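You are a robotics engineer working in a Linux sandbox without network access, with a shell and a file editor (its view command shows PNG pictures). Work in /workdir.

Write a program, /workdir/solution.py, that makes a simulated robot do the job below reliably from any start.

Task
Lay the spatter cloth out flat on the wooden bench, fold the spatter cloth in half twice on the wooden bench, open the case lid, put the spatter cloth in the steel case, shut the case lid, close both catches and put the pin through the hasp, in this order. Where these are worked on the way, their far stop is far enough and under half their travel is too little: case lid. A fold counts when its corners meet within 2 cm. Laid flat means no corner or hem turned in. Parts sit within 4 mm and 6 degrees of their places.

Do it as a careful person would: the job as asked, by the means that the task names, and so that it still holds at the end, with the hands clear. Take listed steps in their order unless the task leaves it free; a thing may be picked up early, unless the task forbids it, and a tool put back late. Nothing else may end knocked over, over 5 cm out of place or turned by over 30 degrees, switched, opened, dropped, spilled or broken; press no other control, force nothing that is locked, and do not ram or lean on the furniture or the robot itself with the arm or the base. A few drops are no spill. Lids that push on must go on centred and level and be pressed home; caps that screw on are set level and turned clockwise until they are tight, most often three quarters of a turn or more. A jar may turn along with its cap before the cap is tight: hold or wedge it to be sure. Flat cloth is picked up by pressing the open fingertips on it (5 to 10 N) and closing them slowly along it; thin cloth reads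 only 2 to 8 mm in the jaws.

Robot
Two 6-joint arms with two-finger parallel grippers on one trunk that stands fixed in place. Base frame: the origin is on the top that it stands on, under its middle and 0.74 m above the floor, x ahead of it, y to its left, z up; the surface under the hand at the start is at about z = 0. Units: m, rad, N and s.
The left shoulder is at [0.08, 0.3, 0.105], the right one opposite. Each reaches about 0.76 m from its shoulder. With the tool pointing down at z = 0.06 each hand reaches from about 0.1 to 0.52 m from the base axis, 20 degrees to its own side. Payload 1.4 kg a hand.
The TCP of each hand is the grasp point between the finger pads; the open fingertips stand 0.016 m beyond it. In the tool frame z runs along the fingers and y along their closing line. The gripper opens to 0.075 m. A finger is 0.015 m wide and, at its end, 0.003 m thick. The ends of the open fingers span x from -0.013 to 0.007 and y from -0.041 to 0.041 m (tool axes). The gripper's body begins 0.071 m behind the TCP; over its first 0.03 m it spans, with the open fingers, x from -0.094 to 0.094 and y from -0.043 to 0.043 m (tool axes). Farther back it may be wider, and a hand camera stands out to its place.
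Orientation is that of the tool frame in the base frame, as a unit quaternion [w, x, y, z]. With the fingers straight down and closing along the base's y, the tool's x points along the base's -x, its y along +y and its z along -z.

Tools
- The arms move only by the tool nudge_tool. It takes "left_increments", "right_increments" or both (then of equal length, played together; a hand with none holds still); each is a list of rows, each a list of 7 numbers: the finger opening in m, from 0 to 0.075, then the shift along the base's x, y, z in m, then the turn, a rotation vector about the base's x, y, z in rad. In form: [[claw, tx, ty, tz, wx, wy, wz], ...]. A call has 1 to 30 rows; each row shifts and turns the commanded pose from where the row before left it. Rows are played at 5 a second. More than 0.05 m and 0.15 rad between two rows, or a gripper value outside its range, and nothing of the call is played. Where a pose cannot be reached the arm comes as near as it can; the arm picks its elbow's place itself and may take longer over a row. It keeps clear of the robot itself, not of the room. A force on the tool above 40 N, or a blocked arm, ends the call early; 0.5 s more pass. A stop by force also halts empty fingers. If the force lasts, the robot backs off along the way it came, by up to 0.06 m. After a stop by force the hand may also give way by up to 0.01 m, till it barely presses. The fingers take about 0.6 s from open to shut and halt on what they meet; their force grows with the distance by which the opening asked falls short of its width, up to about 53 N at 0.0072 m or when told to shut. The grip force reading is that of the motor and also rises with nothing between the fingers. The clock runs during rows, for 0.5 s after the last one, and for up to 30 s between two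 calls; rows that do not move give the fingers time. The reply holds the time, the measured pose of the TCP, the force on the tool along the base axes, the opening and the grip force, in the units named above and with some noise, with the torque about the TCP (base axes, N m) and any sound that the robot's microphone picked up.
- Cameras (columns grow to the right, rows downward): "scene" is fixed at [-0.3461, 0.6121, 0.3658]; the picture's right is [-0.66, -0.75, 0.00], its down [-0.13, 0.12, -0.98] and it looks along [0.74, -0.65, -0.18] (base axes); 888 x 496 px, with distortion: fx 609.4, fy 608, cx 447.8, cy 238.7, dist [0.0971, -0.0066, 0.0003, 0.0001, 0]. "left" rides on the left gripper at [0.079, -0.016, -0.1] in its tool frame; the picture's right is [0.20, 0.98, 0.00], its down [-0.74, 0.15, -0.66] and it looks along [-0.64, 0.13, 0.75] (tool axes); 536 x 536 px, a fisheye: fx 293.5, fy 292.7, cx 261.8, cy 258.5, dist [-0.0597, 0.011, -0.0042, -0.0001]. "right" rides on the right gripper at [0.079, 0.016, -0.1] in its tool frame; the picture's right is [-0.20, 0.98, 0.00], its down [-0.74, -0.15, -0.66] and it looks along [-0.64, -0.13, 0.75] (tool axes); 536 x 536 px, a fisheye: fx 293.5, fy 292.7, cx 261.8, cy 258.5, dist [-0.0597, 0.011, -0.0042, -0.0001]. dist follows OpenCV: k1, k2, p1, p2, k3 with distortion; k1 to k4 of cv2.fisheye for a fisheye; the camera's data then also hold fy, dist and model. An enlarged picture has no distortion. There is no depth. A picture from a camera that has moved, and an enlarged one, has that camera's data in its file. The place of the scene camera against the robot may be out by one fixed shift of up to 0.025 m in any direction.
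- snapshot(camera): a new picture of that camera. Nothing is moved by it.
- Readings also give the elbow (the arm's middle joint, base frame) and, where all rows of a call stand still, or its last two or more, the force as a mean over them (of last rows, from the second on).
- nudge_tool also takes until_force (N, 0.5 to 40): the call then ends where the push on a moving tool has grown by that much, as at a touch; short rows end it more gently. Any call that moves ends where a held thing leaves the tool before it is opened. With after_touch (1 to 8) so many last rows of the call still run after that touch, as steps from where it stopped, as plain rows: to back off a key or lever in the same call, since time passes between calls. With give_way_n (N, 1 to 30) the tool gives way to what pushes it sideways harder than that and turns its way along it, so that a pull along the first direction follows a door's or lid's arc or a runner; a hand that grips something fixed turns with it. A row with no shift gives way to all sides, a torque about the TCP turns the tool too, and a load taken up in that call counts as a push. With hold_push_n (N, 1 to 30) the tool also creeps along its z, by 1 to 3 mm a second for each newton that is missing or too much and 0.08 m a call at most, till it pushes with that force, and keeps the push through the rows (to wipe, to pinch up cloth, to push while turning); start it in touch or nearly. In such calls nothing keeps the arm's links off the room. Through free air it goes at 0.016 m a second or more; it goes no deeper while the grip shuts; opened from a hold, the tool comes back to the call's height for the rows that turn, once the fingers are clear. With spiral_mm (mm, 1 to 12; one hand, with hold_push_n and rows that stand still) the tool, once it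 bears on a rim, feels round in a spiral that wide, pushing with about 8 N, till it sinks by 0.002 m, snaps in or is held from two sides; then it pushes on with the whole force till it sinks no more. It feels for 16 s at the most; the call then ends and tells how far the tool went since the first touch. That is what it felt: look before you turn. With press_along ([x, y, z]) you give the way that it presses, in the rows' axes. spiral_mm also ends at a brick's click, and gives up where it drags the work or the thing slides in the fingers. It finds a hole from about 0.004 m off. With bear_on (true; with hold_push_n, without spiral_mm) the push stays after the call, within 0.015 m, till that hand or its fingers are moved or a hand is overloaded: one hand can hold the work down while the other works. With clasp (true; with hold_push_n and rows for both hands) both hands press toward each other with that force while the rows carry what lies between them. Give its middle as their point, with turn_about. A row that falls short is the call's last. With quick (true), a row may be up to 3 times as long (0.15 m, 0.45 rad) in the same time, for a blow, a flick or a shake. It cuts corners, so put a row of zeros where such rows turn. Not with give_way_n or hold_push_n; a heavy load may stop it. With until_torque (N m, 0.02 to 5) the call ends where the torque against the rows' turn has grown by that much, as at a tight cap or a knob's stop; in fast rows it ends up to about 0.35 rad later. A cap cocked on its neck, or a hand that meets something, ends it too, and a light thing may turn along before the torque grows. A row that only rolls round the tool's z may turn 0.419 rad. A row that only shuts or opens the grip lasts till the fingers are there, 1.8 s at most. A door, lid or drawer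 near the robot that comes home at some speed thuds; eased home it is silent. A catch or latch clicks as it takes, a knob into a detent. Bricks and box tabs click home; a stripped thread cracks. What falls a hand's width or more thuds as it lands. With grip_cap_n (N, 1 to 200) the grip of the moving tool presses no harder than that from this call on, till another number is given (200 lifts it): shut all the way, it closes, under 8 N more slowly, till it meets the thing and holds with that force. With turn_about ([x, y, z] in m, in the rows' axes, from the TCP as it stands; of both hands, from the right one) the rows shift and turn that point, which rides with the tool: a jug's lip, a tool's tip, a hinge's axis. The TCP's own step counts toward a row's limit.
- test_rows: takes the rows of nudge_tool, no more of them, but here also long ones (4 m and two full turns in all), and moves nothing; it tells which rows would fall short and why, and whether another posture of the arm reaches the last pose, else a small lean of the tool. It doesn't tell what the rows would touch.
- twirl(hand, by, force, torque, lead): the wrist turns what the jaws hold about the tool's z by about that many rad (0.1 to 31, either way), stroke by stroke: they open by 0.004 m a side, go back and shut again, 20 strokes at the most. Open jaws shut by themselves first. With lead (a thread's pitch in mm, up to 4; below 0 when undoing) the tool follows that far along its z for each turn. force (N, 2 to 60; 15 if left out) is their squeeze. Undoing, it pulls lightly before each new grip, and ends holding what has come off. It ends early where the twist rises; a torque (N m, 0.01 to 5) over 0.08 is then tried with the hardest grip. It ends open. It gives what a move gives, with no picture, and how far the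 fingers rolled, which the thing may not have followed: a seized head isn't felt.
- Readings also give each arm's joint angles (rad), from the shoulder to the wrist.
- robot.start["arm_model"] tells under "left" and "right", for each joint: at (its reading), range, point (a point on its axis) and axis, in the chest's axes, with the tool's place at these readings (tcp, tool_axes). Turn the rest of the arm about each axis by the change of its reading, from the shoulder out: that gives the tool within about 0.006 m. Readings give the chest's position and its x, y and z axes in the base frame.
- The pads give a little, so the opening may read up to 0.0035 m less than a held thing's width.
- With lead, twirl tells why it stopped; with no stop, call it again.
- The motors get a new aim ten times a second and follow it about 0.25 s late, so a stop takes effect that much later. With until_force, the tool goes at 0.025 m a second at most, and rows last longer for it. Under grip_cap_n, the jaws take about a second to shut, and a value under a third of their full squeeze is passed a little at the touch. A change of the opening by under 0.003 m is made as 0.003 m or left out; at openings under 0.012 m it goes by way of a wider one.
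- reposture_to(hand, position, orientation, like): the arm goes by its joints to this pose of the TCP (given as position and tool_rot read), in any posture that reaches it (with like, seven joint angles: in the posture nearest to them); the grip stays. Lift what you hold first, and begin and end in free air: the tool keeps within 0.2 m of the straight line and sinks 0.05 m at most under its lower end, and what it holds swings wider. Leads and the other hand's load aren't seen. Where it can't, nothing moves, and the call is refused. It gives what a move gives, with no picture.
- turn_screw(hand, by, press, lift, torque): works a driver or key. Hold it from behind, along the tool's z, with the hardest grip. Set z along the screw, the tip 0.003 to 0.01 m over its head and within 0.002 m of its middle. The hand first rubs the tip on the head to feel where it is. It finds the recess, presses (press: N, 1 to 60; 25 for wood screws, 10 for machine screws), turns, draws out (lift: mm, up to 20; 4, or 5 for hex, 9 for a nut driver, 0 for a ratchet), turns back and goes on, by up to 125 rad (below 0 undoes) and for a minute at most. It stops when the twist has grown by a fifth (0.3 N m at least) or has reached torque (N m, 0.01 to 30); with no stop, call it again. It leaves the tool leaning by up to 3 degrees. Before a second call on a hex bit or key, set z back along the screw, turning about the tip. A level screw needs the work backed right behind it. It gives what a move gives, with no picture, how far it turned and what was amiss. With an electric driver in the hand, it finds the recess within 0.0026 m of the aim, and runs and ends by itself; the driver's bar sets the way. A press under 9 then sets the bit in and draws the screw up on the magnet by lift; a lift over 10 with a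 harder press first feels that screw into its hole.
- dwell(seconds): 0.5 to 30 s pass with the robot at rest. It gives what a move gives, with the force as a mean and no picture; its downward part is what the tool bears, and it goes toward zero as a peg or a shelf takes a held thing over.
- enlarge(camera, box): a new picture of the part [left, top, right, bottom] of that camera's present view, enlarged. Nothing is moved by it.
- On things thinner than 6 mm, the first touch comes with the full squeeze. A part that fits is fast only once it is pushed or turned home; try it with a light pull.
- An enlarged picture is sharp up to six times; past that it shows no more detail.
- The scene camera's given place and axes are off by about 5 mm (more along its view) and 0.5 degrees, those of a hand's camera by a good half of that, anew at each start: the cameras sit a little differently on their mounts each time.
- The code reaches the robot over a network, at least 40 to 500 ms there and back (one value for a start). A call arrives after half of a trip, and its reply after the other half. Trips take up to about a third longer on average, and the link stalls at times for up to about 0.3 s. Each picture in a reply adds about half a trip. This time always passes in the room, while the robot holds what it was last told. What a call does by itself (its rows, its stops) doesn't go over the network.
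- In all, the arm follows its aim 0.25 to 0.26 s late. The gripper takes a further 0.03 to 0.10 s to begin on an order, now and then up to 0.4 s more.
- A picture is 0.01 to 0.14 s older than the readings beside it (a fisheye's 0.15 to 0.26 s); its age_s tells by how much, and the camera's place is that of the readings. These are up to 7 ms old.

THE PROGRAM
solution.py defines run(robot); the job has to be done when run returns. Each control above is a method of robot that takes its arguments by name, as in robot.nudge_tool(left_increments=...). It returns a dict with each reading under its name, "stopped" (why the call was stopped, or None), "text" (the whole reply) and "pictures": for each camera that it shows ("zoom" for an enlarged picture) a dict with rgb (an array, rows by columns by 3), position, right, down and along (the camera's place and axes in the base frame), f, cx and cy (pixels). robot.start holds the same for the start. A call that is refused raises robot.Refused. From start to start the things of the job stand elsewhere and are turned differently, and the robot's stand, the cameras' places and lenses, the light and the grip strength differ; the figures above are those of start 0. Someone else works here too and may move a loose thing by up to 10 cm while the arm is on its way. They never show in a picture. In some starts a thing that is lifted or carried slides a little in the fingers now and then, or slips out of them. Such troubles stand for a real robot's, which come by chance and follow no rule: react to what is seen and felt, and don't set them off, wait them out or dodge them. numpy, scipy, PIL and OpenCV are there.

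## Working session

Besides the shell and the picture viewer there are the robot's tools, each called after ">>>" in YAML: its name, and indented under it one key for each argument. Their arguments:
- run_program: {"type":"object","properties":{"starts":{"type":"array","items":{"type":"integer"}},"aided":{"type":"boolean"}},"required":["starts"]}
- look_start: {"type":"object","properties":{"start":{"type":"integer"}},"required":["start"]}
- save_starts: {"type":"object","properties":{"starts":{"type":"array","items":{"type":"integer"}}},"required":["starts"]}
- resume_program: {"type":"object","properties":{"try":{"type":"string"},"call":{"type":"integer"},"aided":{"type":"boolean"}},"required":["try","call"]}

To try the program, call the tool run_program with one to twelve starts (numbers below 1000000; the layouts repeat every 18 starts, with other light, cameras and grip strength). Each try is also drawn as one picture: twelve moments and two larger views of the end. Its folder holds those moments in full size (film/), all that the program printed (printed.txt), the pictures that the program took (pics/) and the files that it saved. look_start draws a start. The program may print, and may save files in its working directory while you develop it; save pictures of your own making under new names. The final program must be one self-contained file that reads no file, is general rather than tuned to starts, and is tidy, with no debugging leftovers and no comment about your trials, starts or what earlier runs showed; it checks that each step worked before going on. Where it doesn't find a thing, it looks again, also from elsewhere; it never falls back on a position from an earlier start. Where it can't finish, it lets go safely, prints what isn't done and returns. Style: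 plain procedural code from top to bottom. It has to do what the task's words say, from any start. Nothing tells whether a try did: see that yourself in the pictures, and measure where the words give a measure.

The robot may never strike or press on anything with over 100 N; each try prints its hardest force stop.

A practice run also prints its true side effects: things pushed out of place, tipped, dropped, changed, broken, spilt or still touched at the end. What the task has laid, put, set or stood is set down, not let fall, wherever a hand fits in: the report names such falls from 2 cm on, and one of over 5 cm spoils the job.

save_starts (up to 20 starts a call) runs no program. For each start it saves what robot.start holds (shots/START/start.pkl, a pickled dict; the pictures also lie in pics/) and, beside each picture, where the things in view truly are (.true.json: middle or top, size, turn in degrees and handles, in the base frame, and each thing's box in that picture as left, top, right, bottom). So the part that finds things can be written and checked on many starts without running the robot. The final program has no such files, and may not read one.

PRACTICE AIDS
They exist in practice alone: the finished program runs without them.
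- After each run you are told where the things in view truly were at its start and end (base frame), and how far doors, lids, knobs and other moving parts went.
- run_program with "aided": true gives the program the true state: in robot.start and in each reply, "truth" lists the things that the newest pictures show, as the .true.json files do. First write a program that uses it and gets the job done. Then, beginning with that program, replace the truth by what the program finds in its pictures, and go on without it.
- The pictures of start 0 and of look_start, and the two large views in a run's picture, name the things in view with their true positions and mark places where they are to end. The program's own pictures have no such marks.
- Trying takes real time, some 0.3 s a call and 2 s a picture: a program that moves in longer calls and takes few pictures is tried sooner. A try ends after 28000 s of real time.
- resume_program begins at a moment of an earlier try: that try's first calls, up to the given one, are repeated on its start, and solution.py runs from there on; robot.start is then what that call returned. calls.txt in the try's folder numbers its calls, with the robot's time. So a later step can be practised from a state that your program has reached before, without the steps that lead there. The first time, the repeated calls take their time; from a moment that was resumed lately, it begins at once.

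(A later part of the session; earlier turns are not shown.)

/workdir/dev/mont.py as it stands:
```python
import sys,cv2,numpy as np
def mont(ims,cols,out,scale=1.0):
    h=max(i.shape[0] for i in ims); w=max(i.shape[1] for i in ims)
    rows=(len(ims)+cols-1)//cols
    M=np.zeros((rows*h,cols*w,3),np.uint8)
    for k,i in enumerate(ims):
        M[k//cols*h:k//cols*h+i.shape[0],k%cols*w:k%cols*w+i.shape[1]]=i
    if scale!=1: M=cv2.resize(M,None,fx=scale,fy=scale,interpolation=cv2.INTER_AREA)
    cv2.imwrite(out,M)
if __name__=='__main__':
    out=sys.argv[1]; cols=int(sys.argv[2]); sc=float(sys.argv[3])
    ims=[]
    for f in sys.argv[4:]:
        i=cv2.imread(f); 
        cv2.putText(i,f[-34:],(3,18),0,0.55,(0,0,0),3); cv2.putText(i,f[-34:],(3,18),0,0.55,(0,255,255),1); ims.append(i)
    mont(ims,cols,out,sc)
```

View /workdir/start0/pics/000_scene.png

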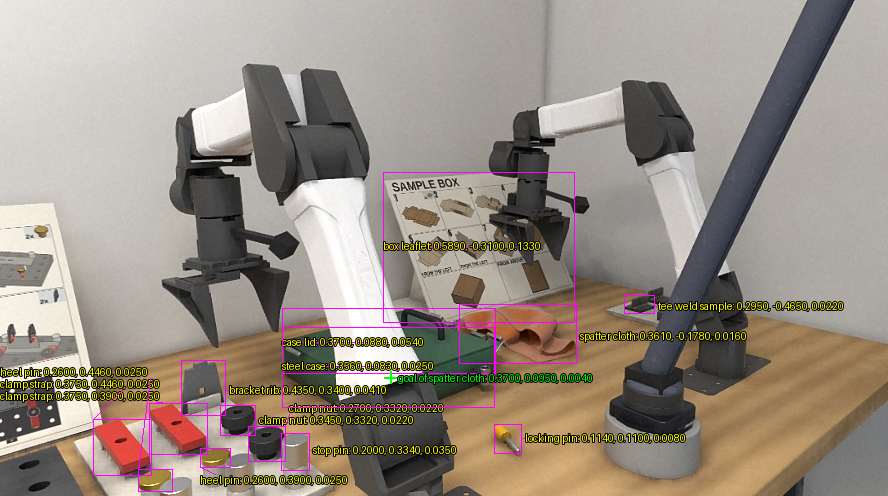

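View /workdir/start0/pics/000_left.png

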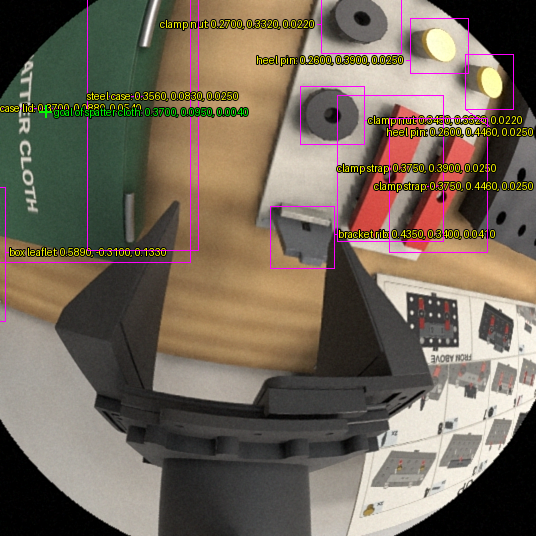

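View /workdir/start0/pics/000_right.png

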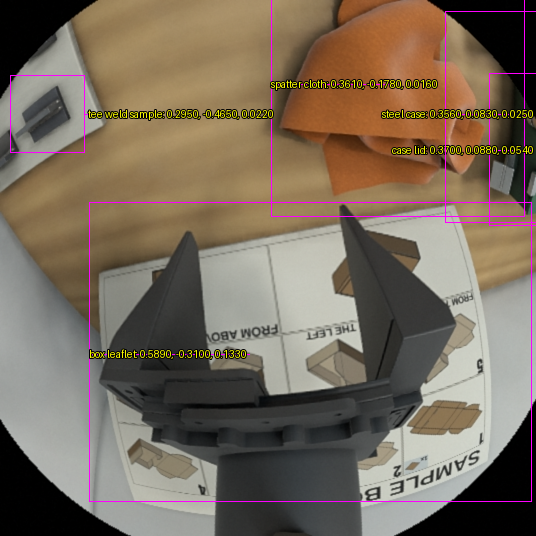

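```bash
mkdir -p /workdir/src; cd /workdir/src
cat > a_geom.py <<'EOF'
"""Lay the spatter cloth flat, fold it twice, shut it in the steel case, close the catches and pin the hasp."""
from types import SimpleNamespace

import cv2
import numpy as np
from scipy.ndimage import map_coordinates
from scipy.optimize import least_squares
from scipy.spatial.transform import Rotation

# ---------------------------------------------------------------- the arms

SIDE = {"left": 1.0, "right": -1.0}
OTHER = {"left": "right", "right": "left"}
JOINT_LOW = np.array([-2.5, -1.536, 0.4, -1.536, -1.536, -2.059])
JOINT_HIGH = np.array([2.5, 2.059, 3.054, 1.536, 1.536, 2.059])
DOWN = np.diag([-1.0, 1.0, -1.0])
UP = np.array([0.0, 0.0, 1.0])
TIP = np.array([0.003, 0.0, 0.016])  # between the fingertips, in tool axes
OPEN = 0.075

S = SimpleNamespace()  # what the program knows of the robot and the bench


class Failed(Exception):
    """A step could not be done."""


def unit(v):
    v = np.asarray(v, float)
    return v / (np.linalg.norm(v, axis=-1, keepdims=True) + 1e-12)


def size(v):
    return np.linalg.norm(v, axis=-1)


def turn(axis, angle):
    """Rotation matrices about the x, y or z axis (0, 1, 2)."""
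    angle = np.asarray(angle, float)
    i, j = (axis + 1) % 3, (axis + 2) % 3
    R = np.zeros(angle.shape + (3, 3))
    R[..., axis, axis] = 1
    R[..., i, i] = R[..., j, j] = np.cos(angle)
    R[..., j, i] = np.sin(angle)
    R[..., i, j] = -np.sin(angle)
    return R


def spin(vector):
    return Rotation.from_rotvec(vector).as_matrix()


def arm_base(hand):
    return np.array([0.06, 0.3 * SIDE[hand], 0.105])


def links(hand, q):
    """Origin and axes of the upper arm, the forearm, the wrist and the tool at joint angles q."""
    q = np.moveaxis(np.asarray(q, float), -1, 0)
    post = turn(2, q[0])
    upper = post @ turn(1, q[1])
    fore = upper @ turn(1, q[2])
    wrist = fore @ turn(1, q[3])
    tool = wrist @ turn(0, q[4]) @ turn(2, q[5])
    shoulder = arm_base(hand) + post @ [0.02, 0, 0]
    elbow = shoulder + upper @ [0, 0, 0.264]
    swivel = elbow + fore @ [-0.06, 0, 0.245] + wrist @ [0, 0, 0.074]
    return (shoulder, upper), (elbow, fore), (swivel, wrist), (swivel + tool @ [0.044, 0, 0.1663], tool)


def forward(hand, q):
    return links(hand, q)[3]


def inverse(hand, p, R):
    """Joint angles for TCP poses; NaN where the arm is too short."""
    w = p - R @ [0.044, 0, 0.1663] - arm_base(hand)
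    post = np.arctan2(w[..., 1], w[..., 0])
    M = turn(2, -post) @ R
    pitch = (np.arctan2(M[..., 0, 2], M[..., 2, 2]) + 1) % (2 * np.pi) - 1
    out = size(w[..., :2]) - 0.02 - 0.074 * np.sin(pitch)
    up = w[..., 2] - 0.074 * np.cos(pitch)
    a, b = 0.264, np.hypot(0.06, 0.245)
    cosine = (out ** 2 + up ** 2 - a ** 2 - b ** 2) / (2 * a * b)
    bend = np.arccos(np.where(abs(cosine) > 1, np.nan, cosine))
    lift = np.arctan2(out, up) - np.arctan2(b * np.sin(bend), a + b * np.cos(bend))
    elbow = bend + np.arctan2(0.06, 0.245)
    swing = -np.arcsin(np.clip(M[..., 1, 2], -1, 1))
    return np.stack([post, lift, elbow, pitch - lift - elbow, swing, np.arctan2(M[..., 1, 0], M[..., 1, 1])], -1)


def joint_room(q):
    """How far the tightest joint is from its limit; negative where the pose is out of reach."""
    return np.nan_to_num(np.minimum(q - JOINT_LOW, JOINT_HIGH - q).min(-1), nan=-1.0)


def read_joints(reply, hand):
    j, s = reply[hand + "_joint angles"], -SIDE[hand]
    return np.array([s * j[0], j[1], j[3], j[4], s * (j[5] - np.pi / 2), s * j[6]])


def true_tool(hand, q, errors):
    """Where the TCP truly is at joint readings q. errors: 6 joint offsets, base shift, camera shift and turn."""
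    p, R = forward(hand, q + errors[:6])
    return p + errors[6:9], R


def true_camera(hand, q, errors):
    p, R = true_tool(hand, q, errors)
    s = SIDE[hand]
    along, right = unit([-0.643, 0.133 * s, 0.754]), unit([0.203 * s, 0.979, 0])
    down = unit(np.cross(along, right))
    mount = np.column_stack([np.cross(down, along), down, along])
    return p + R @ ([0.079, -0.0163 * s, -0.1002] + errors[9:12]), R @ spin(errors[12:15]) @ mount


# ---------------------------------------------------------------- the cameras

def to_pixels(view, X):
    """Pixels of points given in the camera's own axes."""
    r = np.hypot(X[..., 0], X[..., 1]) + 1e-12
    if view.get("model") == "fisheye":
        t = np.arctan2(r, X[..., 2])
        scale = t * np.polyval([*view["dist"][3::-1], 1], t * t) / r
    else:
        scale = 1 / np.maximum(X[..., 2], 1e-6)
    return X[..., :2] * scale[..., None] * [view["f"], view.get("fy", view["f"])] + [view["cx"], view["cy"]]


def to_rays(view, pixels):
    """Directions of pixels in the camera's own axes."""
    xy = (np.asarray(pixels, float) - [view["cx"], view["cy"]]) / [view["f"], view.get("fy", view["f"])]
    t = r = size(xy)[..., None]
    if view.get("model") == "fisheye":
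        for _ in range(8):
            t = np.minimum(r / np.polyval([*view["dist"][3::-1], 1], t * t), 1.5)
    else:
        t = np.arctan(r)
    return np.concatenate([unit(xy) * np.sin(t), np.cos(t)], -1)


def project(view, points):
    return to_pixels(view, (np.asarray(points, float) - view["eye"]) @ view["axes"])


def rays(view, pixels):
    return to_rays(view, pixels) @ view["axes"].T


def on_plane(view, pixels, z):
    d = rays(view, pixels)
    return view["eye"] + d * ((z - view["eye"][2]) / np.minimum(d[..., 2:], -1e-6))


def sample(view, image, points):
    """The values of an image of this view at a grid of points in the room."""
    uv = project(view, points).astype(np.float32)
    return cv2.remap(image.astype(np.float32), uv[..., 0], uv[..., 1], cv2.INTER_LINEAR)
EOF
cat > ../dev/al2.py <<'EOF'
import sys,glob,json,os,pickle,time
sys.path.insert(0,'/workdir/dev')
from mont import mont
def use(*names):
    for f in names: exec(compile(open(f'/workdir/src/{f}.py').read(),f'/workdir/src/{f}.py','exec'),globals())
use('a_geom')
np.set_printoptions(suppress=True,precision=4,linewidth=170)
def oldshots(d):
    out=[]; last=None
    for e in pickle.load(open(d+'/log.pkl','rb')):
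        if 'left_position' in e: last=e
        if 'rgb' in e and e['cam'] in SIDE:
            c=dict(e['pictures'][e['cam']]); c.update(rgb=e['rgb'],hand=e['cam'],q=read_joints(last,e['cam']),grip=last[e['cam']+'_grip_width'],tag=e['tag'],truth=e.get('truth')); out.append(c)
    return out
def startpkl(s): return pickle.load(open(f'/workdir/shots/{s}/start.pkl','rb'))
CS=[(.37,.095),(.32,.095),(.32,.095),(.37,.045),(.42,.095),(.32,.095),(.42,.095),(.42,.045),(.32,.145),(.37,.095),(.42,.095),(.32,.095),(.42,.045),(.37,.145),(.32,.095),(.32,.095),(.32,.145),(.32,.195)]
EOF
cd ../dev; cat > t1.py <<'EOF'
exec(open('/workdir/dev/al2.py').read())
for s in range(18):
    r=startpkl(s); o=[]
    for h in SIDE:
        q=read_joints(r,h); p,R=forward(h,q); e,A=true_camera(h,q,np.zeros(15)); c=r['pictures'][h]
        o+=[(p-r[h+'_position'])*1000,(e-c['position'])*1000,np.degrees(Rotation.from_matrix(A.T@np.column_stack([c['right'],c['down'],c['along']])).magnitude()),abs(inverse(h,p,R)-q).max()]
    print(s,*[np.round(x,1) for x in o],c['f'],c['cx'],c['cy'],c['dist'][0])
cal=pickle.load(open('cal.pkl','rb')); ims=[]
for s in (0,2,7):
    V=oldshots(f'/workdir/runs/005_start{s}')
    for h in SIDE:
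        y=np.array(cal[s][h]); print(s,h,np.degrees(y[:6]).round(2),(y[6:12]*1000).round(1),np.degrees(y[12:]).round(2))
        vs=[v for v in V if v['hand']==h]; g=np.percentile([v['rgb'] for v in vs],85,axis=0).astype(np.uint8)
        v=vs[0]; v['eye'],v['axes']=true_camera(h,v['q'],y); p,R=true_tool(h,v['q'],y)
        for sg in (-1,1):
            uv=project(v,p+R@[0.003,sg*0.0375,0.016]); c=uv.astype(int)-20
            im=cv2.resize(g[c[1]:c[1]+60,c[0]:c[0]+40,::-1],None,fx=5,fy=5,interpolation=cv2.INTER_NEAREST)
            cv2.circle(im,tuple(((uv-c+0.5)*5).astype(int)),3,(0,0,255),-1); ims.append(im)
mont(ims,6,'a.png')
EOF
python t1.py
```

```text
0 [ 0.1 -0.3 -0.2] [ 0.1 -0.4 -0.3] 0.1 0.0 [-0.3  0.2  0.1] [-0.2  0.3  0.2] 0.1 0.0 293.5 261.8 258.5 -0.0597
1 [ 0.   0.1 -0.1] [ 0.1 -0.1 -0.4] 0.1 0.0 [0.3 0.2 0.2] [ 0.2 -0.4  0.1] 0.1 0.0 293.5 261.8 258.5 -0.0597
2 [ 0.3 -0.5  0.1] [-0.9 -0.3 -0.4] 0.0 0.0 [ 0.1  0.3 -0.1] [-0.3 -0.  -0.5] 0.1 0.0 293.5 261.8 258.5 -0.0597
3 [-0.4 -0.6 -0.2] [-0.3 -0.6 -0.2] 0.1 0.0 [-0.4  0.   0.1] [-0.7 -0.2  0.2] 0.0 0.0 293.5 261.8 258.5 -0.0597
4 [-0.2  0.  -0.2] [-0.4 -0.6 -0.5] 0.1 0.0 [0.  0.2 0.1] [-0.2 -0.3  0.1] 0.1 0.0 293.5 261.8 258.5 -0.0597
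5 [ 0.1 -0.  -0.5] [-0.3  0.2 -0.9] 0.1 0.0 [-0.3  0.1 -0.5] [-0.8 -0.1 -0.4] 0.2 0.0 293.5 261.8 258.5 -0.0597
6 [ 0.1  0.5 -0.1] [-0.7  0.5 -0.6] 0.1 0.0 [-0.   0.3 -0.4] [-0.3  0.2 -0.3] 0.0 0.0 293.5 261.8 258.5 -0.0597
7 [-0.1 -0.  -0.3] [ 0.   0.2 -0.9] 0.1 0.0 [-0.2 -0.   0.1] [-0.4  0.1 -0.1] 0.2 0.0 293.5 261.8 258.5 -0.0597
8 [ 0.2 -0.2  0.2] [-0.4 -0.1  0.6] 0.1 0.0 [-0.1 -0.   0.2] [-0.3  0.7  0. ] 0.1 0.0 293.5 261.8 258.5 -0.0597
9 [ 0.2  0.1 -0.1] [ 0.4 -0.1 -0.8] 0.2 0.0 [ 0.1  0.1 -0. ] [ 0.4  0.1 -0.4] 0.2 0.0 293.5 261.8 258.5 -0.0597
10 [ 0.   0.2 -0.2] [-0.4 -0.2 -0.5] 0.1 0.0 [-0.  -0.2  0. ] [-0.5 -0.2  0.1] 0.1 0.0 293.5 261.8 258.5 -0.0597
11 [0.1 0.3 0.2] [ 0.1  0.5 -0.4] 0.0 0.0 [-0.  -0.3  0.1] [-0.1  0.   0.1] 0.1 0.0 293.5 261.8 258.5 -0.0597
12 [ 0.1 -0.1  0.3] [ 0.  -0.6 -0.4] 0.1 0.0 [-0.4 -0.   0. ] [-0.2  0.3  0.2] 0.1 0.0 293.5 261.8 258.5 -0.0597
13 [-0.2 -0.5  0.1] [-0.7 -0.3 -0.2] 0.2 0.0 [-0.  -0.1  0.2] [-0.6 -0.  -0.1] 0.2 0.0 293.5 261.8 258.5 -0.0597
14 [0.2 0.3 0.1] [-0.7 -0.  -0.4] 0.1 0.0 [-0.2  0.3  0. ] [-0.8 -0.2  0.2] 0.1 0.0 293.5 261.8 258.5 -0.0597
15 [0.2 0.3 0.1] [-0.8  0.1 -0.3] 0.1 0.0 [ 0.3 -0.2  0.6] [-0.3 -0.4  0.1] 0.2 0.0 293.5 261.8 258.5 -0.0597
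16 [0.5 0.4 0. ] [ 0.1  0.6 -0.5] 0.1 0.0 [ 0.3  0.  -0.5] [-0.3  0.1 -0.4] 0.2 0.0 293.5 261.8 258.5 -0.0597
17 [0.2 0.3 0. ] [-0.3  0.6 -0.7] 0.2 0.0 [ 0.  -0.1 -0.2] [-0.5  0.   0.1] 0.1 0.0 293.5 261.8 258.5 -0.0597
0 left [ 0.08  0.42 -0.85  3.37 -0.11 -1.  ] [ 6.4  1.  -4.5 -2.   1.7  1. ] [-0.36 -0.18 -0.04]
0 right [-0.58  0.45 -1.59 -2.45 -0.94  0.56] [-18.1  -0.1  -4.    3.3  -0.6  -5.2] [ 0.25 -0.09  0.03]
2 left [-0.32 -0.38 -0.02 -0.72 -2.56  2.6 ] [-5.3 -5.2 -3.4  0.   0.  -2.2] [-0.09 -0.22  0.  ]
2 right [-0.23  0.65 -0.3   2.67  0.05 -3.52] [ 5.5  2.6 -4.3  2.6  2.2 -8. ] [ 0.32 -0.21 -0.05]
7 left [ 0.34  0.36 -0.12 -2.22  0.5  -0.85] [-12.1   0.6   0.4   1.1  -2.3   0.5] [-0.31  0.09  0.06]
7 right [-0.16  0.3  -0.86  2.4   0.35  0.81] [ 4.3  0.6 -6.2 -0.2 -2.  -2.3] [ 0.08 -0.21  0.06]
```

View /workdir/dev/a.png

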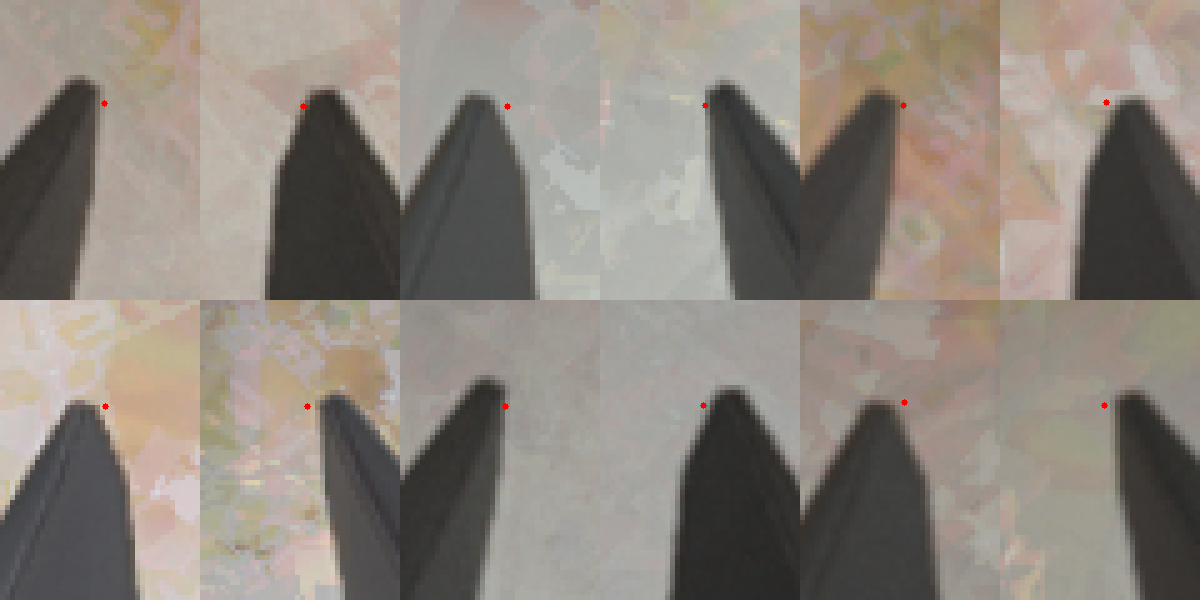

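```bash
cd /workdir/src
cat > b_calib.py <<'EOF'


# ---------------------------------------------------------------- finding the case and the arms' errors

CASE_HALF, CASE_TOP = 0.112, 0.054
ERROR_SPREAD = np.r_[np.radians([0.4, 0.6, 0.9, 2.5, 1.8, 2.3]), 0.012, 0.005, 0.005, [0.003] * 3, np.radians([0.3] * 3)]


def blobs(mask, least=1):
    """The connected parts of a mask, largest first."""
    _, labels, stats, _ = cv2.connectedComponentsWithStats(mask.astype(np.uint8))
    area = stats[1:, cv2.CC_STAT_AREA]
    return [labels == k + 1 for k in np.argsort(-area) if area[k] >= least]


def outline(mask):
    return max(cv2.findContours(mask.astype(np.uint8), cv2.RETR_EXTERNAL, cv2.CHAIN_APPROX_NONE)[0], key=len)[:, 0]


def greenness(rgb):
    rgb = rgb.astype(np.float32)
    return (rgb[..., 1] - rgb[..., 0]) / (rgb.mean(-1) + 20)


def case_mask(view):
    parts = blobs(cv2.GaussianBlur(greenness(view["rgb"]), (0, 0), 1) > 0.14, 1500)
    return parts[0] if parts else None


def case_outline(view):
    """Camera rays along the line where the green case stands out against the wood."""
    mask = case_mask(view)
    if mask is None:
        return np.zeros((0, 3))
    line = outline(mask).astype(float)
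    along = unit(np.roll(line, -5, 0) - np.roll(line, 5, 0))[::4]
    line, out = line[::4], along[:, ::-1] * [-1, 1]
    steps = np.arange(-4, 5.01, 0.5)
    probes = (line[:, None] + out[:, None] * steps[:, None])[..., ::-1].transpose(2, 0, 1)
    tint = map_coordinates(view["rgb"][..., 1].astype(float) - view["rgb"][..., 0], probes, order=1)
    inside, outside = tint[:, :3].mean(1), tint[:, -3:].mean(1)
    good = (inside > 12) & (outside < -12) & (size(line - [view["cx"], view["cy"]]) < 275)
    share = np.clip((tint[good] - outside[good, None]) / (inside - outside)[good, None], 0, 1)
    return to_rays(view, line[good] + out[good] * (steps[0] + 0.5 * (share.sum(1, keepdims=True) - 0.5)))


def outline_miss(eye, directions, case):
    """The angle by which each ray passes outside the shut case at (x, y, yaw)."""
    R = turn(2, case[2])
    half = np.array([CASE_HALF, CASE_HALF, CASE_TOP / 2])
    eye, directions = (eye - [case[0], case[1], half[2]]) @ R, directions @ R
    planes = []
    for i, j, k in ((0, 1, 2), (1, 2, 0), (2, 0, 1)):
        for a, b in ((1, 1), (1, -1), (-1, 1), (-1, -1)):
            if (a * eye[i] > half[i]) != (b * eye[j] > half[j]):
                normal = np.zeros(3)
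                normal[i], normal[j] = a * abs(b * half[j] - eye[j]), b * abs(a * half[i] - eye[i])
                planes.append(unit(normal))
    return (directions @ np.transpose(planes)).max(1)


def fingertip_pixels(views):
    """The two open fingertips: the top ends of what is dark in every picture of one hand."""
    bright = np.percentile([v["rgb"].max(-1) for v in views], 80, axis=0).astype(np.float32)
    view = dict(views[0])
    view["eye"], view["axes"] = true_camera(view["hand"], view["q"], np.zeros(15))
    p, R = forward(view["hand"], view["q"])
    found = []
    for side in (-1, 1):
        tip = np.array([0.007, side * 0.0395, 0.016])
        u, v = project(view, p + R @ tip).astype(int) - 25
        window = cv2.resize(bright[v:v + 50, u:u + 50], None, fx=4, fy=4, interpolation=cv2.INTER_CUBIC)
        dark = blobs(window < (np.median(window[:40]) + np.percentile(window[-40:], 15)) / 2)
        if dark:
            rows, columns = np.nonzero(dark[0])
            top = columns[rows < rows.min() + 8].mean(), rows.min()
            found.append((tip, (np.array(top) + 0.5) / 4 - 0.5 + [u, v]))
    return found


def fit_errors(views, case, rest):
    """Both arms' errors and the case's place, from its outline in all views. rest: the joints at the start."""
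    lines = [case_outline(v) for v in views]
    views = [(v, line) for v, line in zip(views, lines) if len(line) > 15]
    tips = {h: fingertip_pixels([v for v, _ in views if v["hand"] == h]) for h in SIDE}

    def misses(x, scale):
        out = []
        for hand, errors in zip(SIDE, x[3:].reshape(2, 15)):
            own = [(v, line) for v, line in views if v["hand"] == hand]
            eyes, axes = true_camera(hand, np.array([v["q"] for v, _ in own]), errors)
            for (_, line), eye, A in zip(own, eyes, axes):
                miss = outline_miss(eye, line @ A.T, x[:3]) / scale
                out.append(np.sign(miss) * np.sqrt(np.log1p(miss ** 2) * 8 / len(line)))
            view = dict(own[0][0], eye=eyes[0], axes=axes[0])
            p, R = true_tool(hand, view["q"], errors)
            out += [(project(view, p + R @ tip) - pixel) / 0.7 for tip, pixel in tips[hand]]
            out += [errors / ERROR_SPREAD, (true_tool(hand, rest[hand], errors)[0] - forward(hand, rest[hand])[0]) / 0.004]
        return np.concatenate(out)

    x = np.r_[case, np.zeros(30)]
    for scale in (0.04, 0.01, 0.003):
        x = least_squares(misses, x, x_scale=np.r_[0.02, 0.02, 0.05, ERROR_SPREAD, ERROR_SPREAD], args=(scale,),
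                          max_nfev=15).x
    errors = dict(zip(SIDE, x[3:].reshape(2, 15)))
    left_over = []
    for v, line in views:
        eye, A = true_camera(v["hand"], v["q"], errors[v["hand"]])
        left_over.append(np.median(abs(outline_miss(eye, line @ A.T, x[:3]))))
    return x[:3], errors, np.array(left_over)
EOF
cd ../dev; cat > t2.py <<'EOF'
exec(open('/workdir/dev/al2.py').read()); use('b_calib')
cal=pickle.load(open('cal.pkl','rb')); ims=[]
rng=np.random.default_rng(0)
for s in (0,2,7):
    V=oldshots(f'/workdir/runs/005_start{s}'); rest={h:read_joints(startpkl(s),h) for h in SIDE}
    C=np.r_[CS[s],0]
    test={'right':[([.2,-.15,.016],0),([C[0]+.08,-.4,.016],0),([C[0],C[1]-.13,.08],0)],'left':[([.2,C[1]-.2,.016],-1.2),([C[0]-.05,C[1]-.2,.016],-1),([C[0],C[1]-.065,.08],-.5)]}
    def rel(case,er):
        o=[]
        for h in SIDE:
            for p,yaw in test[h]:
                q=inverse(h,np.array(p),turn(2,yaw)@turn(1,-0.3)@DOWN); o.append((true_tool(h,q,er[h])[0]-[case[0],case[1],0])@turn(2,case[2]))
        return np.array(o)*1000
    ref=rel(C,{h:np.array(cal[s][h]) for h in SIDE})
    for n in (99,8,8,8):
        vs=[]
        for h in SIDE:
            a=[v for v in V if v['hand']==h]; vs+=[a[i] for i in rng.permutation(len(a))[:n]]
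        t=time.time(); case,er,lo=fit_errors(vs,C+[0.02,-0.02,0.05],rest)
        print(s,n,round(time.time()-t,1),(case-C).round(4),'px',np.round(np.percentile(lo,[50,100])*293,2),(rel(case,er)-ref).round(1).tolist())
        if n==99:
            for h in SIDE: y=er[h]; print('   ',h,np.degrees(y[:6]).round(2),(y[6:12]*1000).round(1),np.degrees(y[12:]).round(2))
    for v in V[::11][:4]:
        im=v['rgb'][...,::-1].copy()
        for u in to_pixels(v,case_outline(v)): cv2.circle(im,tuple(u.round().astype(int)),1,(255,0,255),-1)
        ims.append(im[:330])
mont(ims,4,'a.png',0.75)
EOF
python t2.py
```

```text
0 99 4.5 [-0.      0.0014  0.0041] px [0.61 2.71] [[-0.7, 3.8, 2.1], [-0.8, 2.2, 2.4], [0.0, 1.6, 1.9], [0.3, -5.7, 0.3], [2.1, -2.5, 0.8], [0.7, -3.7, 0.5]]
    left [-0.13  0.   -0.39  3.29  0.17 -1.56] [ 9.5  5.  -3.2  1.3  2.3  0.1] [-0.29 -0.53  0.02]
    right [-0.07  0.27 -0.5  -3.49 -1.22  0.94] [-13.6  -6.    0.1   5.1  -0.5  -5. ] [ 0.23 -0.18  0.02]
0 8 1.8 [0.0038 0.0022 0.0052] px [0.42 0.73] [[-6.4, 1.8, 1.1], [-6.4, 0.4, 1.3], [-5.3, 0.2, 0.9], [-0.9, -6.4, -0.1], [-0.1, -4.0, 1.5], [-0.1, -5.3, 1.3]]
0 8 2.1 [0.0026 0.0019 0.0062] px [0.59 1.65] [[-4.0, 3.3, 4.1], [-4.2, 1.4, 4.7], [-3.6, 1.0, 3.7], [0.3, -3.9, 0.8], [0.8, -3.5, 1.1], [0.7, -3.5, 1.0]]
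0 8 1.9 [-0.0002 -0.0005  0.0047] px [0.36 0.9 ] [[-1.2, 3.8, 2.4], [-1.0, 2.7, 2.4], [0.3, 2.2, 2.4], [1.2, -4.2, -0.2], [2.2, -0.8, 0.9], [1.7, -2.7, 0.7]]
2 99 4.5 [-0.0014  0.0018  0.0006] px [0.54 1.76] [[-2.6, 2.2, 1.4], [-2.5, 1.7, 1.2], [-1.0, 0.9, 1.7], [4.4, -6.3, 3.4], [8.2, -2.6, 3.7], [3.5, -5.2, 3.6]]
    left [-0.68 -0.03 -0.04 -0.95 -2.52  1.99] [-6.3  0.4  0.3  2.4  0.6 -1. ] [ 0.06 -0.34  0.15]
    right [ 0.26  0.57 -0.16  2.82 -0.7  -2.73] [12.3 -4.1 -0.4  4.   0.9 -5. ] [ 0.15 -0.35 -0.2 ]
2 8 2.0 [ 0.0008 -0.0005  0.0067] px [0.57 1.64] [[-3.2, 4.7, 3.7], [-3.2, 3.8, 3.7], [-1.7, 2.9, 3.6], [-0.4, -4.4, 2.6], [-1.4, 0.3, 2.9], [0.5, -3.0, 2.5]]
2 8 1.9 [0.0007 0.0011 0.0025] px [0.53 2.27] [[-3.5, 1.0, 1.1], [-3.3, 0.7, 0.8], [-1.6, 0.1, 1.7], [2.5, -5.1, 2.9], [3.9, -1.9, 3.9], [2.0, -4.6, 3.9]]
2 8 1.9 [-0.0011  0.0022 -0.0012] px [0.47 1.11] [[-0.0, 1.7, 2.8], [0.0, 1.6, 2.6], [0.6, 1.3, 3.1], [3.7, -7.2, 2.8], [7.5, -3.3, 3.2], [3.3, -6.0, 3.0]]
7 99 4.2 [ 0.0022  0.0008 -0.0078] px [0.62 2.29] [[0.3, 0.6, 2.9], [nan, nan, nan], [-0.1, 1.5, 3.0], [-0.3, -6.0, 2.6], [3.1, -2.8, 3.3], [-0.7, -3.5, 3.1]]
    left [ 0.09  0.08 -0.42 -1.88  0.79 -1.1 ] [-8.3  5.3 -0.3  3.  -2.4 -0.6] [-0.25  0.12  0.17]
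    right [ 0.    0.13 -0.58  2.05  0.15  1.21] [ 5.3 -4.  -3.   2.  -2.6 -0.6] [-0.05 -0.29  0.06]
7 8 1.9 [ 0.0033  0.0006 -0.0079] px [0.38 1.2 ] [[-0.1, -0.0, 3.2], [nan, nan, nan], [-0.9, 1.7, 3.3], [-1.2, -5.3, 3.7], [1.8, -2.6, 3.8], [-1.6, -3.1, 3.7]]
7 8 2.1 [-0.0001 -0.0004 -0.0125] px [0.43 1.29] [[2.2, 0.6, 1.7], [nan, nan, nan], [1.2, 2.3, 1.7], [3.4, -5.6, 1.7], [7.9, -0.7, 2.2], [2.6, -2.0, 2.1]]
7 8 1.8 [0.006  0.001  0.0032] px [0.53 1.4 ] [[-2.0, 0.6, 2.6], [nan, nan, nan], [-1.9, 0.7, 2.6], [-5.9, -1.1, 0.3], [-7.0, -4.4, 0.9], [-5.0, -2.6, 0.7]]
```

View /workdir/dev/a.png

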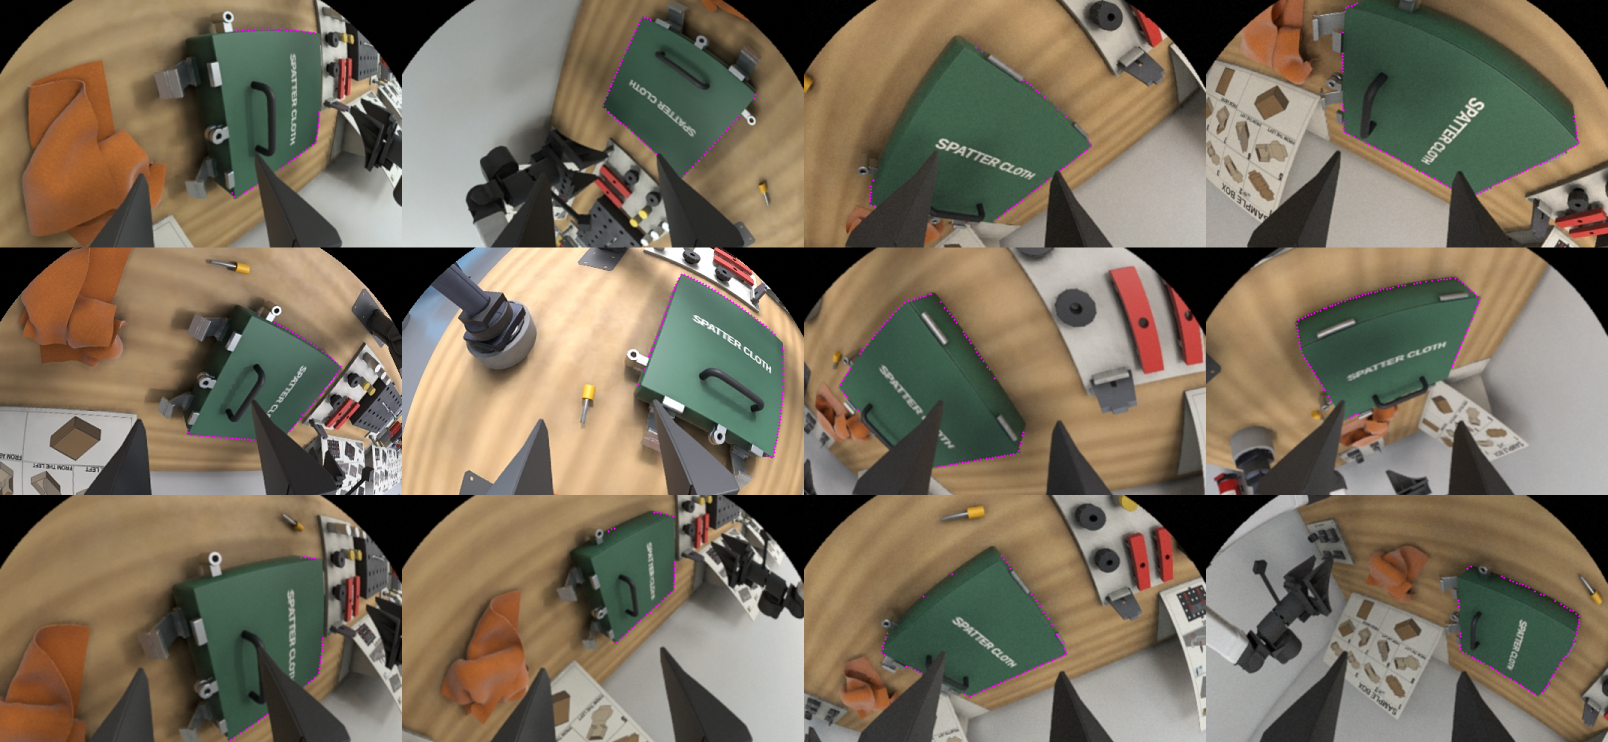

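```bash
cd /workdir/dev; cat fit3.py; cat > t3.py <<'EOF'
exec(open('/workdir/dev/al2.py').read()); use('b_calib')
cal=pickle.load(open('cal.pkl','rb'))
for s in (0,2,7):
    V=oldshots(f'/workdir/runs/005_start{s}'); cs,P,R,X,K,C=pickle.load(open(f'ba{s}.pkl','rb')); x=pickle.load(open(f'tie{s}.pkl','rb')); print(x)
    G=spin(x[3:6]); rows=[]
    for v,p,r in zip(V,P,R):
        eye=G.T@(p-x[:3])+[0,0,0.054]; A=G.T@r
        d=case_outline(v)@A.T
        if len(d)<5: continue
        m=outline_miss(eye,d,np.zeros(3))
        pt=eye+d*((0.054-eye[2])/d[:,2:]); 
        e2,A2=true_camera(v['hand'],v['q'],np.array(cal[s][v['hand']]))
        m2=outline_miss(e2,case_outline(v)@A2.T,np.r_[C[:2],0])
        for k,(ax,sg) in enumerate(((0,1),(0,-1),(1,1),(1,-1))):
            i=(abs(sg*pt[:,ax]-0.112)<0.004)&(abs(pt[:,1-ax])<0.105)&(sg*eye[ax]<0.11)
            if i.sum()>4: rows.append((SIDE[v['hand']],k,np.median(sg*pt[i,ax])*1000,np.median(m[i])*293,np.median(m2[i])*293))
    rows=np.array(rows)
    for h in (1,-1):
        for k in range(4):
            i=(rows[:,0]==h)&(rows[:,1]==k)
            if i.any(): print(s,h,k,i.sum(),rows[i,2:].mean(0).round(2),rows[i,2:].std(0).round(2))
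EOF
python t3.py
```

```text
exec(open('/workdir/dev/fit.py').read().split('for s in sys.argv')[0])
ALL={}
for s in ('0','2','7'):
    cs,P,R,X,K,C=pickle.load(open(f'/workdir/dev/ba{s}.pkl','rb')); x=pickle.load(open(f'/workdir/dev/tie{s}.pkl','rb'))
    G=Rot.from_rotvec(x[3:6]).as_matrix(); P=(P-x[:3])@G*0.112/x[7]+C+[0,0,0.054]; R=G.T@R
    st=pickle.load(open(f'/workdir/shots/{s}/start.pkl','rb')); ALL[int(s)]={}
    for h in SIDE:
        I=[i for i,c in enumerate(cs) if c['name']==h]
        PR=[pose(cs[i]['r'],h) for i in I]; Q=[ik(h,*x) for x in PR]
        def res(y):
            out=[]
            for k,i in enumerate(I):
                p,Rt=fk(h,Q[k]+y[:6]); p=p+y[6:9]
                cp=p+Rt@(CAM_P[h]+y[9:12]); cR=Rt@Rot.from_rotvec(y[12:15]).as_matrix()@cam_R(h)
                out.append(np.r_[(P[i]-cp)*1000,np.degrees(Rot.from_matrix(R[i]@cR.T).as_rotvec())*4])
            return np.r_[np.ravel(out),y*3,y[9:12]*200,y[12:]*100]
        f=least_squares(res,np.zeros(15)); r=f.fun[:6*len(I)].reshape(-1,6); y=f.x; d=lambda v:np.degrees(v).round(2)
        p0,R0=pose(st,h); p1,R1=fk(h,ik(h,p0,R0)+y[:6])
        print(s,h,'rms',r[:,:3].std(0).round(2),(r[:,3:].std(0)/4).round(2),'off',d(y[:6]),'base',(y[6:9]*1000).round(1),'cam',(y[9:12]*1000).round(1),d(y[12:]),'home err',((p1+y[6:9]-p0)*1000).round(1))
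        ALL[int(s)][h]=y.round(5).tolist()
        c=st['pictures'][h]; cc=dict(c); Rc=Rot.from_rotvec(y[12:15]).as_matrix()@cam_R(h); cc.update(position=CAM_P[h]+y[9:12],right=Rc[:,0],down=Rc[:,1],along=Rc[:,2])
        im=cv2.resize(c['rgb'][...,::-1],None,fx=4,fy=4,interpolation=cv2.INTER_CUBIC)
        for u in project(cc,[[x,sg*yy,0.016] for x in (-0.013,-0.003,0.007) for sg in (-1,1) for yy in (0.0375,0.041)]): cv2.circle(im,tuple(((u+0.5)*4-0.5).round().astype(int)),2,(0,0,255),-1)
        ALL.setdefault('im',[]).append(im[700:1100,600:1500])
mont(ALL.pop('im'),2,'/workdir/dev/a.png')
pickle.dump(ALL,open('/workdir/dev/cal.pkl','wb'))
[ 0.3762  0.0856  0.0514 -0.0208 -0.002   0.005   0.1053  0.1119]
0 1 0 22 [111.89  -0.05  -0.38] [0.19 0.08 0.84]
0 1 1 2 [111.63  -0.3    0.14] [0.13 0.05 1.63]
0 1 2 11 [111.63  -0.3   -0.1 ] [0.13 0.12 0.65]
0 1 3 20 [111.73  -0.14  -0.17] [0.23 0.11 1.17]
0 -1 0 22 [111.65  -0.15  -0.36] [0.27 0.11 0.87]
0 -1 1 3 [111.63  -0.3    0.45] [0.12 0.08 0.35]
0 -1 2 22 [111.34  -0.2   -0.25] [0.62 0.13 1.37]
0 -1 3 3 [112.2    0.12  -0.02] [0.27 0.2  0.59]
[ 0.3185  0.1007  0.0517  0.004   0.018  -0.0078 -0.2625  0.1118]
2 1 0 22 [111.48  -0.28  -0.78] [0.19 0.12 0.68]
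2 1 1 9 [111.38  -0.5    0.41] [0.3 0.1 1. ]
2 1 2 10 [111.58  -0.39  -0.26] [0.21 0.19 1.14]
2 1 3 21 [111.66  -0.16  -0.45] [0.31 0.13 1.09]
2 -1 0 22 [111.87  -0.07  -0.95] [0.23 0.1  1.7 ]
2 -1 1 5 [111.96  -0.01   0.69] [0.15 0.11 1.51]
2 -1 2 19 [111.95  -0.06   0.02] [0.49 0.15 2.1 ]
2 -1 3 2 [112.04   0.03  -0.66] [0.   0.   0.12]
[ 0.4262  0.0527  0.054   0.0147 -0.0013 -0.0063  0.1133  0.1128]
7 1 0 22 [112.72   0.26  -0.68] [0.18 0.11 0.81]
7 1 1 1 [112.41   0.43   0.93] [0. 0. 0.]
7 1 2 12 [112.73   0.58  -0.31] [0.22 0.19 0.93]
7 1 3 17 [112.61   0.31  -0.18] [0.29 0.2  1.57]
7 -1 0 21 [112.38   0.16  -0.54] [0.43 0.18 0.66]
7 -1 1 2 [112.28   0.29  -0.36] [0.04 0.03 0.95]
7 -1 2 22 [112.29   0.18  -0.22] [0.62 0.23 1.11]
7 -1 3 2 [112.62   0.44   0.23] [0.05 0.05 0.45]
```

```bash
cd /workdir/dev; cat > t4.py <<'EOF'
exec(open('/workdir/dev/al2.py').read()); use('b_calib')
obs=[]
for s in list(range(18))+[18,27,35,36,45,54]:
    r=startpkl(s)
    for h in SIDE:
        v=dict(r['pictures'][h],hand=h,q=read_joints(r,h))
        f=fingertip_pixels([v]); v['eye'],v['axes']=true_camera(h,v['q'],np.zeros(15)); p,R=forward(h,v['q'])
        obs.append([SIDE[h],*np.ravel([px-project(v,p+R@t) for t,px in f])])
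obs=np.array(obs)
for h in (1,-1): o=obs[obs[:,0]==h,1:]; print(h,np.median(o,0).round(1),(1.48*np.median(abs(o-np.median(o,0)),0)).round(1))
for t in ([0.007,.0395,.016],[0.005,.0395,.016],[0.003,.0395,.016],[0.005,.0385,.016],[0.005,.0395,.017]):
    print(t,[(project(v,p+R@(np.array(t)*[1,sg,1]))-project(v,p+R@[0.007,sg*.0395,.016])).round(1) for sg in (-1,1)])
# flex
D=[]
for s in (0,2,7):
    V=oldshots(f'/workdir/runs/005_start{s}'); cs,P,R,X,K,C=pickle.load(open(f'ba{s}.pkl','rb')); x=pickle.load(open(f'tie{s}.pkl','rb'))
    G=spin(x[3:6]); P=(P-x[:3])@G*0.112/x[7]+C+[0,0,0.054]; R=G.T@R
    for h in SIDE:
        I=[i for i,v in enumerate(V) if v['hand']==h]; q=np.array([V[i]['q'] for i in I]); q0=read_joints(startpkl(s),h)
        D.append((h,q,P[I],R[I],np.sign(np.diff(np.vstack([q0,q]),axis=0)),q0))
def torques(h,q):
    (s,U),(e,F),(w,W),(p,T)=links(h,q)
    w1=w-W@[0,0,0.074]
    ms=[(1.3,s+U@[0,0,0.13]),(0.9,e+F@[-0.05,0,0.12]),(0.4,w-W@[0.02,0,0.02]),(0.4,w+T@[0,0,0.02]),(0.5,w+T@[0.01,0,0.08])]
    ax=[(s,U[...,1],0),(e,U[...,1],1),(w1,U[...,1],2),(w,W[...,0],3),(w,T[...,2],4)]
    return np.stack([np.zeros(len(q))]+[sum((np.cross(c-o,[0,0,-9.81*m])*a).sum(-1) for m,c in ms[k:]) for o,a,k in ax],-1)
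TAU=[torques(d[0],d[1]) for d in D]
def res(x,mode):
    out=[]
    for k,(h,q,P,R,sg,q0) in enumerate(D):
        y=x[15*k:15*k+15]; g=x[90:]
        dq=TAU[k]*g[:6]*('f' in mode)+sg*g[6:12]*('b' in mode)+np.tanh(TAU[k]/0.05)*g[12:18]*('g' in mode)
        e,A=true_camera(h,q+dq,y)
        out.append(np.c_[(P-e)*1000,np.degrees(Rotation.from_matrix(R@A.transpose(0,2,1)).as_rotvec())*4])
    return np.r_[np.ravel(out),(x[:90].reshape(6,15)/ERROR_SPREAD).ravel()*0.5,x[90:]*10]
for mode in ('','f','b','fb','fbg'):
    f=least_squares(res,np.zeros(108),args=(mode,)); r=f.fun[:6*22*6].reshape(-1,6)
    print(mode,r[:,:3].std(0).round(2),(r[:,3:].std(0)/4).round(3),np.degrees(f.x[90:]).round(3))
    if mode in('','fb'):
        for k in range(6): y=f.x[15*k:15*k+15]; print('   ',D[k][0],np.degrees(y[:6]).round(2),(y[6:12]*1000).round(1),np.degrees(y[12:]).round(2),r.reshape(6,-1)[k].std().round(2))
print(np.vstack(TAU).mean(0),np.vstack(TAU).std(0))
EOF
python t4.py
```

```text
1 [-8.7 -1.1 -0.1 -3.2] [17.6 10.7  9.7 10.4]
-1 [0.3 1.  0.2 0.4] [3.1 4.3 5.7 3.7]
[0.007, 0.0395, 0.016] [array([0., 0.]), array([0., 0.])]
[0.005, 0.0395, 0.016] [array([1.4, 3.1]), array([0.2, 3.6])]
[0.003, 0.0395, 0.016] [array([2.8, 6.2]), array([0.4, 7.1])]
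[0.005, 0.0385, 0.016] [array([3.2, 2.8]), array([-1.8,  3.9])]
[0.005, 0.0395, 0.017] [array([1.8, 2. ]), array([-0.2,  2.5])]
 [0.81 0.72 0.94] [0.27  0.128 0.195] [0. 0. 0. 0. 0. 0. 0. 0. 0. 0. 0. 0. 0. 0. 0. 0. 0. 0.]
    left [ 0.04  0.4  -0.78  3.34 -0.13 -1.01] [ 6.5  1.1 -4.2 -2.1  1.6  1.1] [-0.37 -0.18 -0.05] 0.73
    right [-0.57  0.39 -1.47 -2.53 -0.92  0.56] [-17.9   0.   -3.8   3.3  -0.6  -5.4] [ 0.24 -0.07  0.03] 0.81
    left [-0.34 -0.34 -0.07 -0.7  -2.56  2.54] [-5.4 -5.  -3.3  0.1  0.1 -2. ] [-0.08 -0.22  0.04] 0.75
    right [-0.23  0.67 -0.3   2.66  0.06 -3.47] [ 5.5  2.8 -4.4  2.7  2.  -8.5] [ 0.29 -0.23 -0.09] 1.1
    left [ 0.34  0.34 -0.12 -2.21  0.49 -0.8 ] [-12.    0.6   0.4   1.1  -2.3   0.5] [-0.26  0.11  0.03] 0.82
    right [-0.15  0.25 -0.76  2.32  0.37  0.82] [ 4.4  0.6 -6.  -0.2 -1.9 -2.5] [ 0.06 -0.18  0.05] 0.75
f [0.84 0.66 0.91] [0.247 0.115 0.202] [ 0.     0.036  0.041  0.262 -0.581 -0.172  0.     0.     0.     0.     0.     0.     0.     0.     0.     0.     0.     0.   ]
b [0.83 0.68 0.94] [0.264 0.132 0.168] [-0.     0.     0.    -0.    -0.    -0.    -0.081  0.024 -0.011  0.005  0.015 -0.028  0.     0.     0.     0.     0.     0.   ]
fb [0.83 0.64 0.93] [0.239 0.119 0.18 ] [-0.     0.034  0.068  0.245 -0.59  -1.269 -0.08   0.004 -0.018  0.024 -0.029 -0.033  0.     0.     0.     0.     0.     0.   ]
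    left [ 0.1   0.39 -1.08  3.1  -0.11 -0.98] [ 6.2  1.2 -4.1 -2.1  1.6  1. ] [-0.35 -0.19 -0.04] 0.64
    right [-0.47  0.12 -1.36 -2.99 -0.85  0.63] [-17.5  -0.   -2.8   3.   -0.6  -5.7] [ 0.25 -0.06  0.03] 0.74
    left [-0.34 -0.57  0.13 -1.19 -2.58  2.56] [-5.2 -5.3 -2.3  0.   0.1 -2.8] [-0.09 -0.22  0.04] 0.74
    right [-0.11  0.43 -0.41  2.38  0.17 -3.36] [ 6.1  2.9 -4.3  2.6  1.9 -9. ] [ 0.27 -0.23 -0.09] 1.0
    left [ 0.3   0.17 -0.11 -2.64  0.49 -0.82] [-11.9   0.7   1.3   0.9  -2.2   0.2] [-0.27  0.1   0.03] 0.8
    right [-0.07 -0.04 -0.53  1.81  0.42  0.88] [ 4.8  0.6 -4.6 -0.3 -1.9 -2.8] [ 0.05 -0.2   0.05] 0.72
fbg [0.82 0.63 0.93] [0.225 0.12  0.179] [-0.     0.026  0.042  0.23  -1.445 -1.762 -0.082  0.001 -0.016  0.027 -0.026 -0.038 -0.     0.103 -0.409  0.189  0.171  0.022]
[ 0.      2.8931  4.5658  0.6534  0.0325 -0.0021] [0.     2.2161 0.3425 0.2463 0.1599 0.0213]
```

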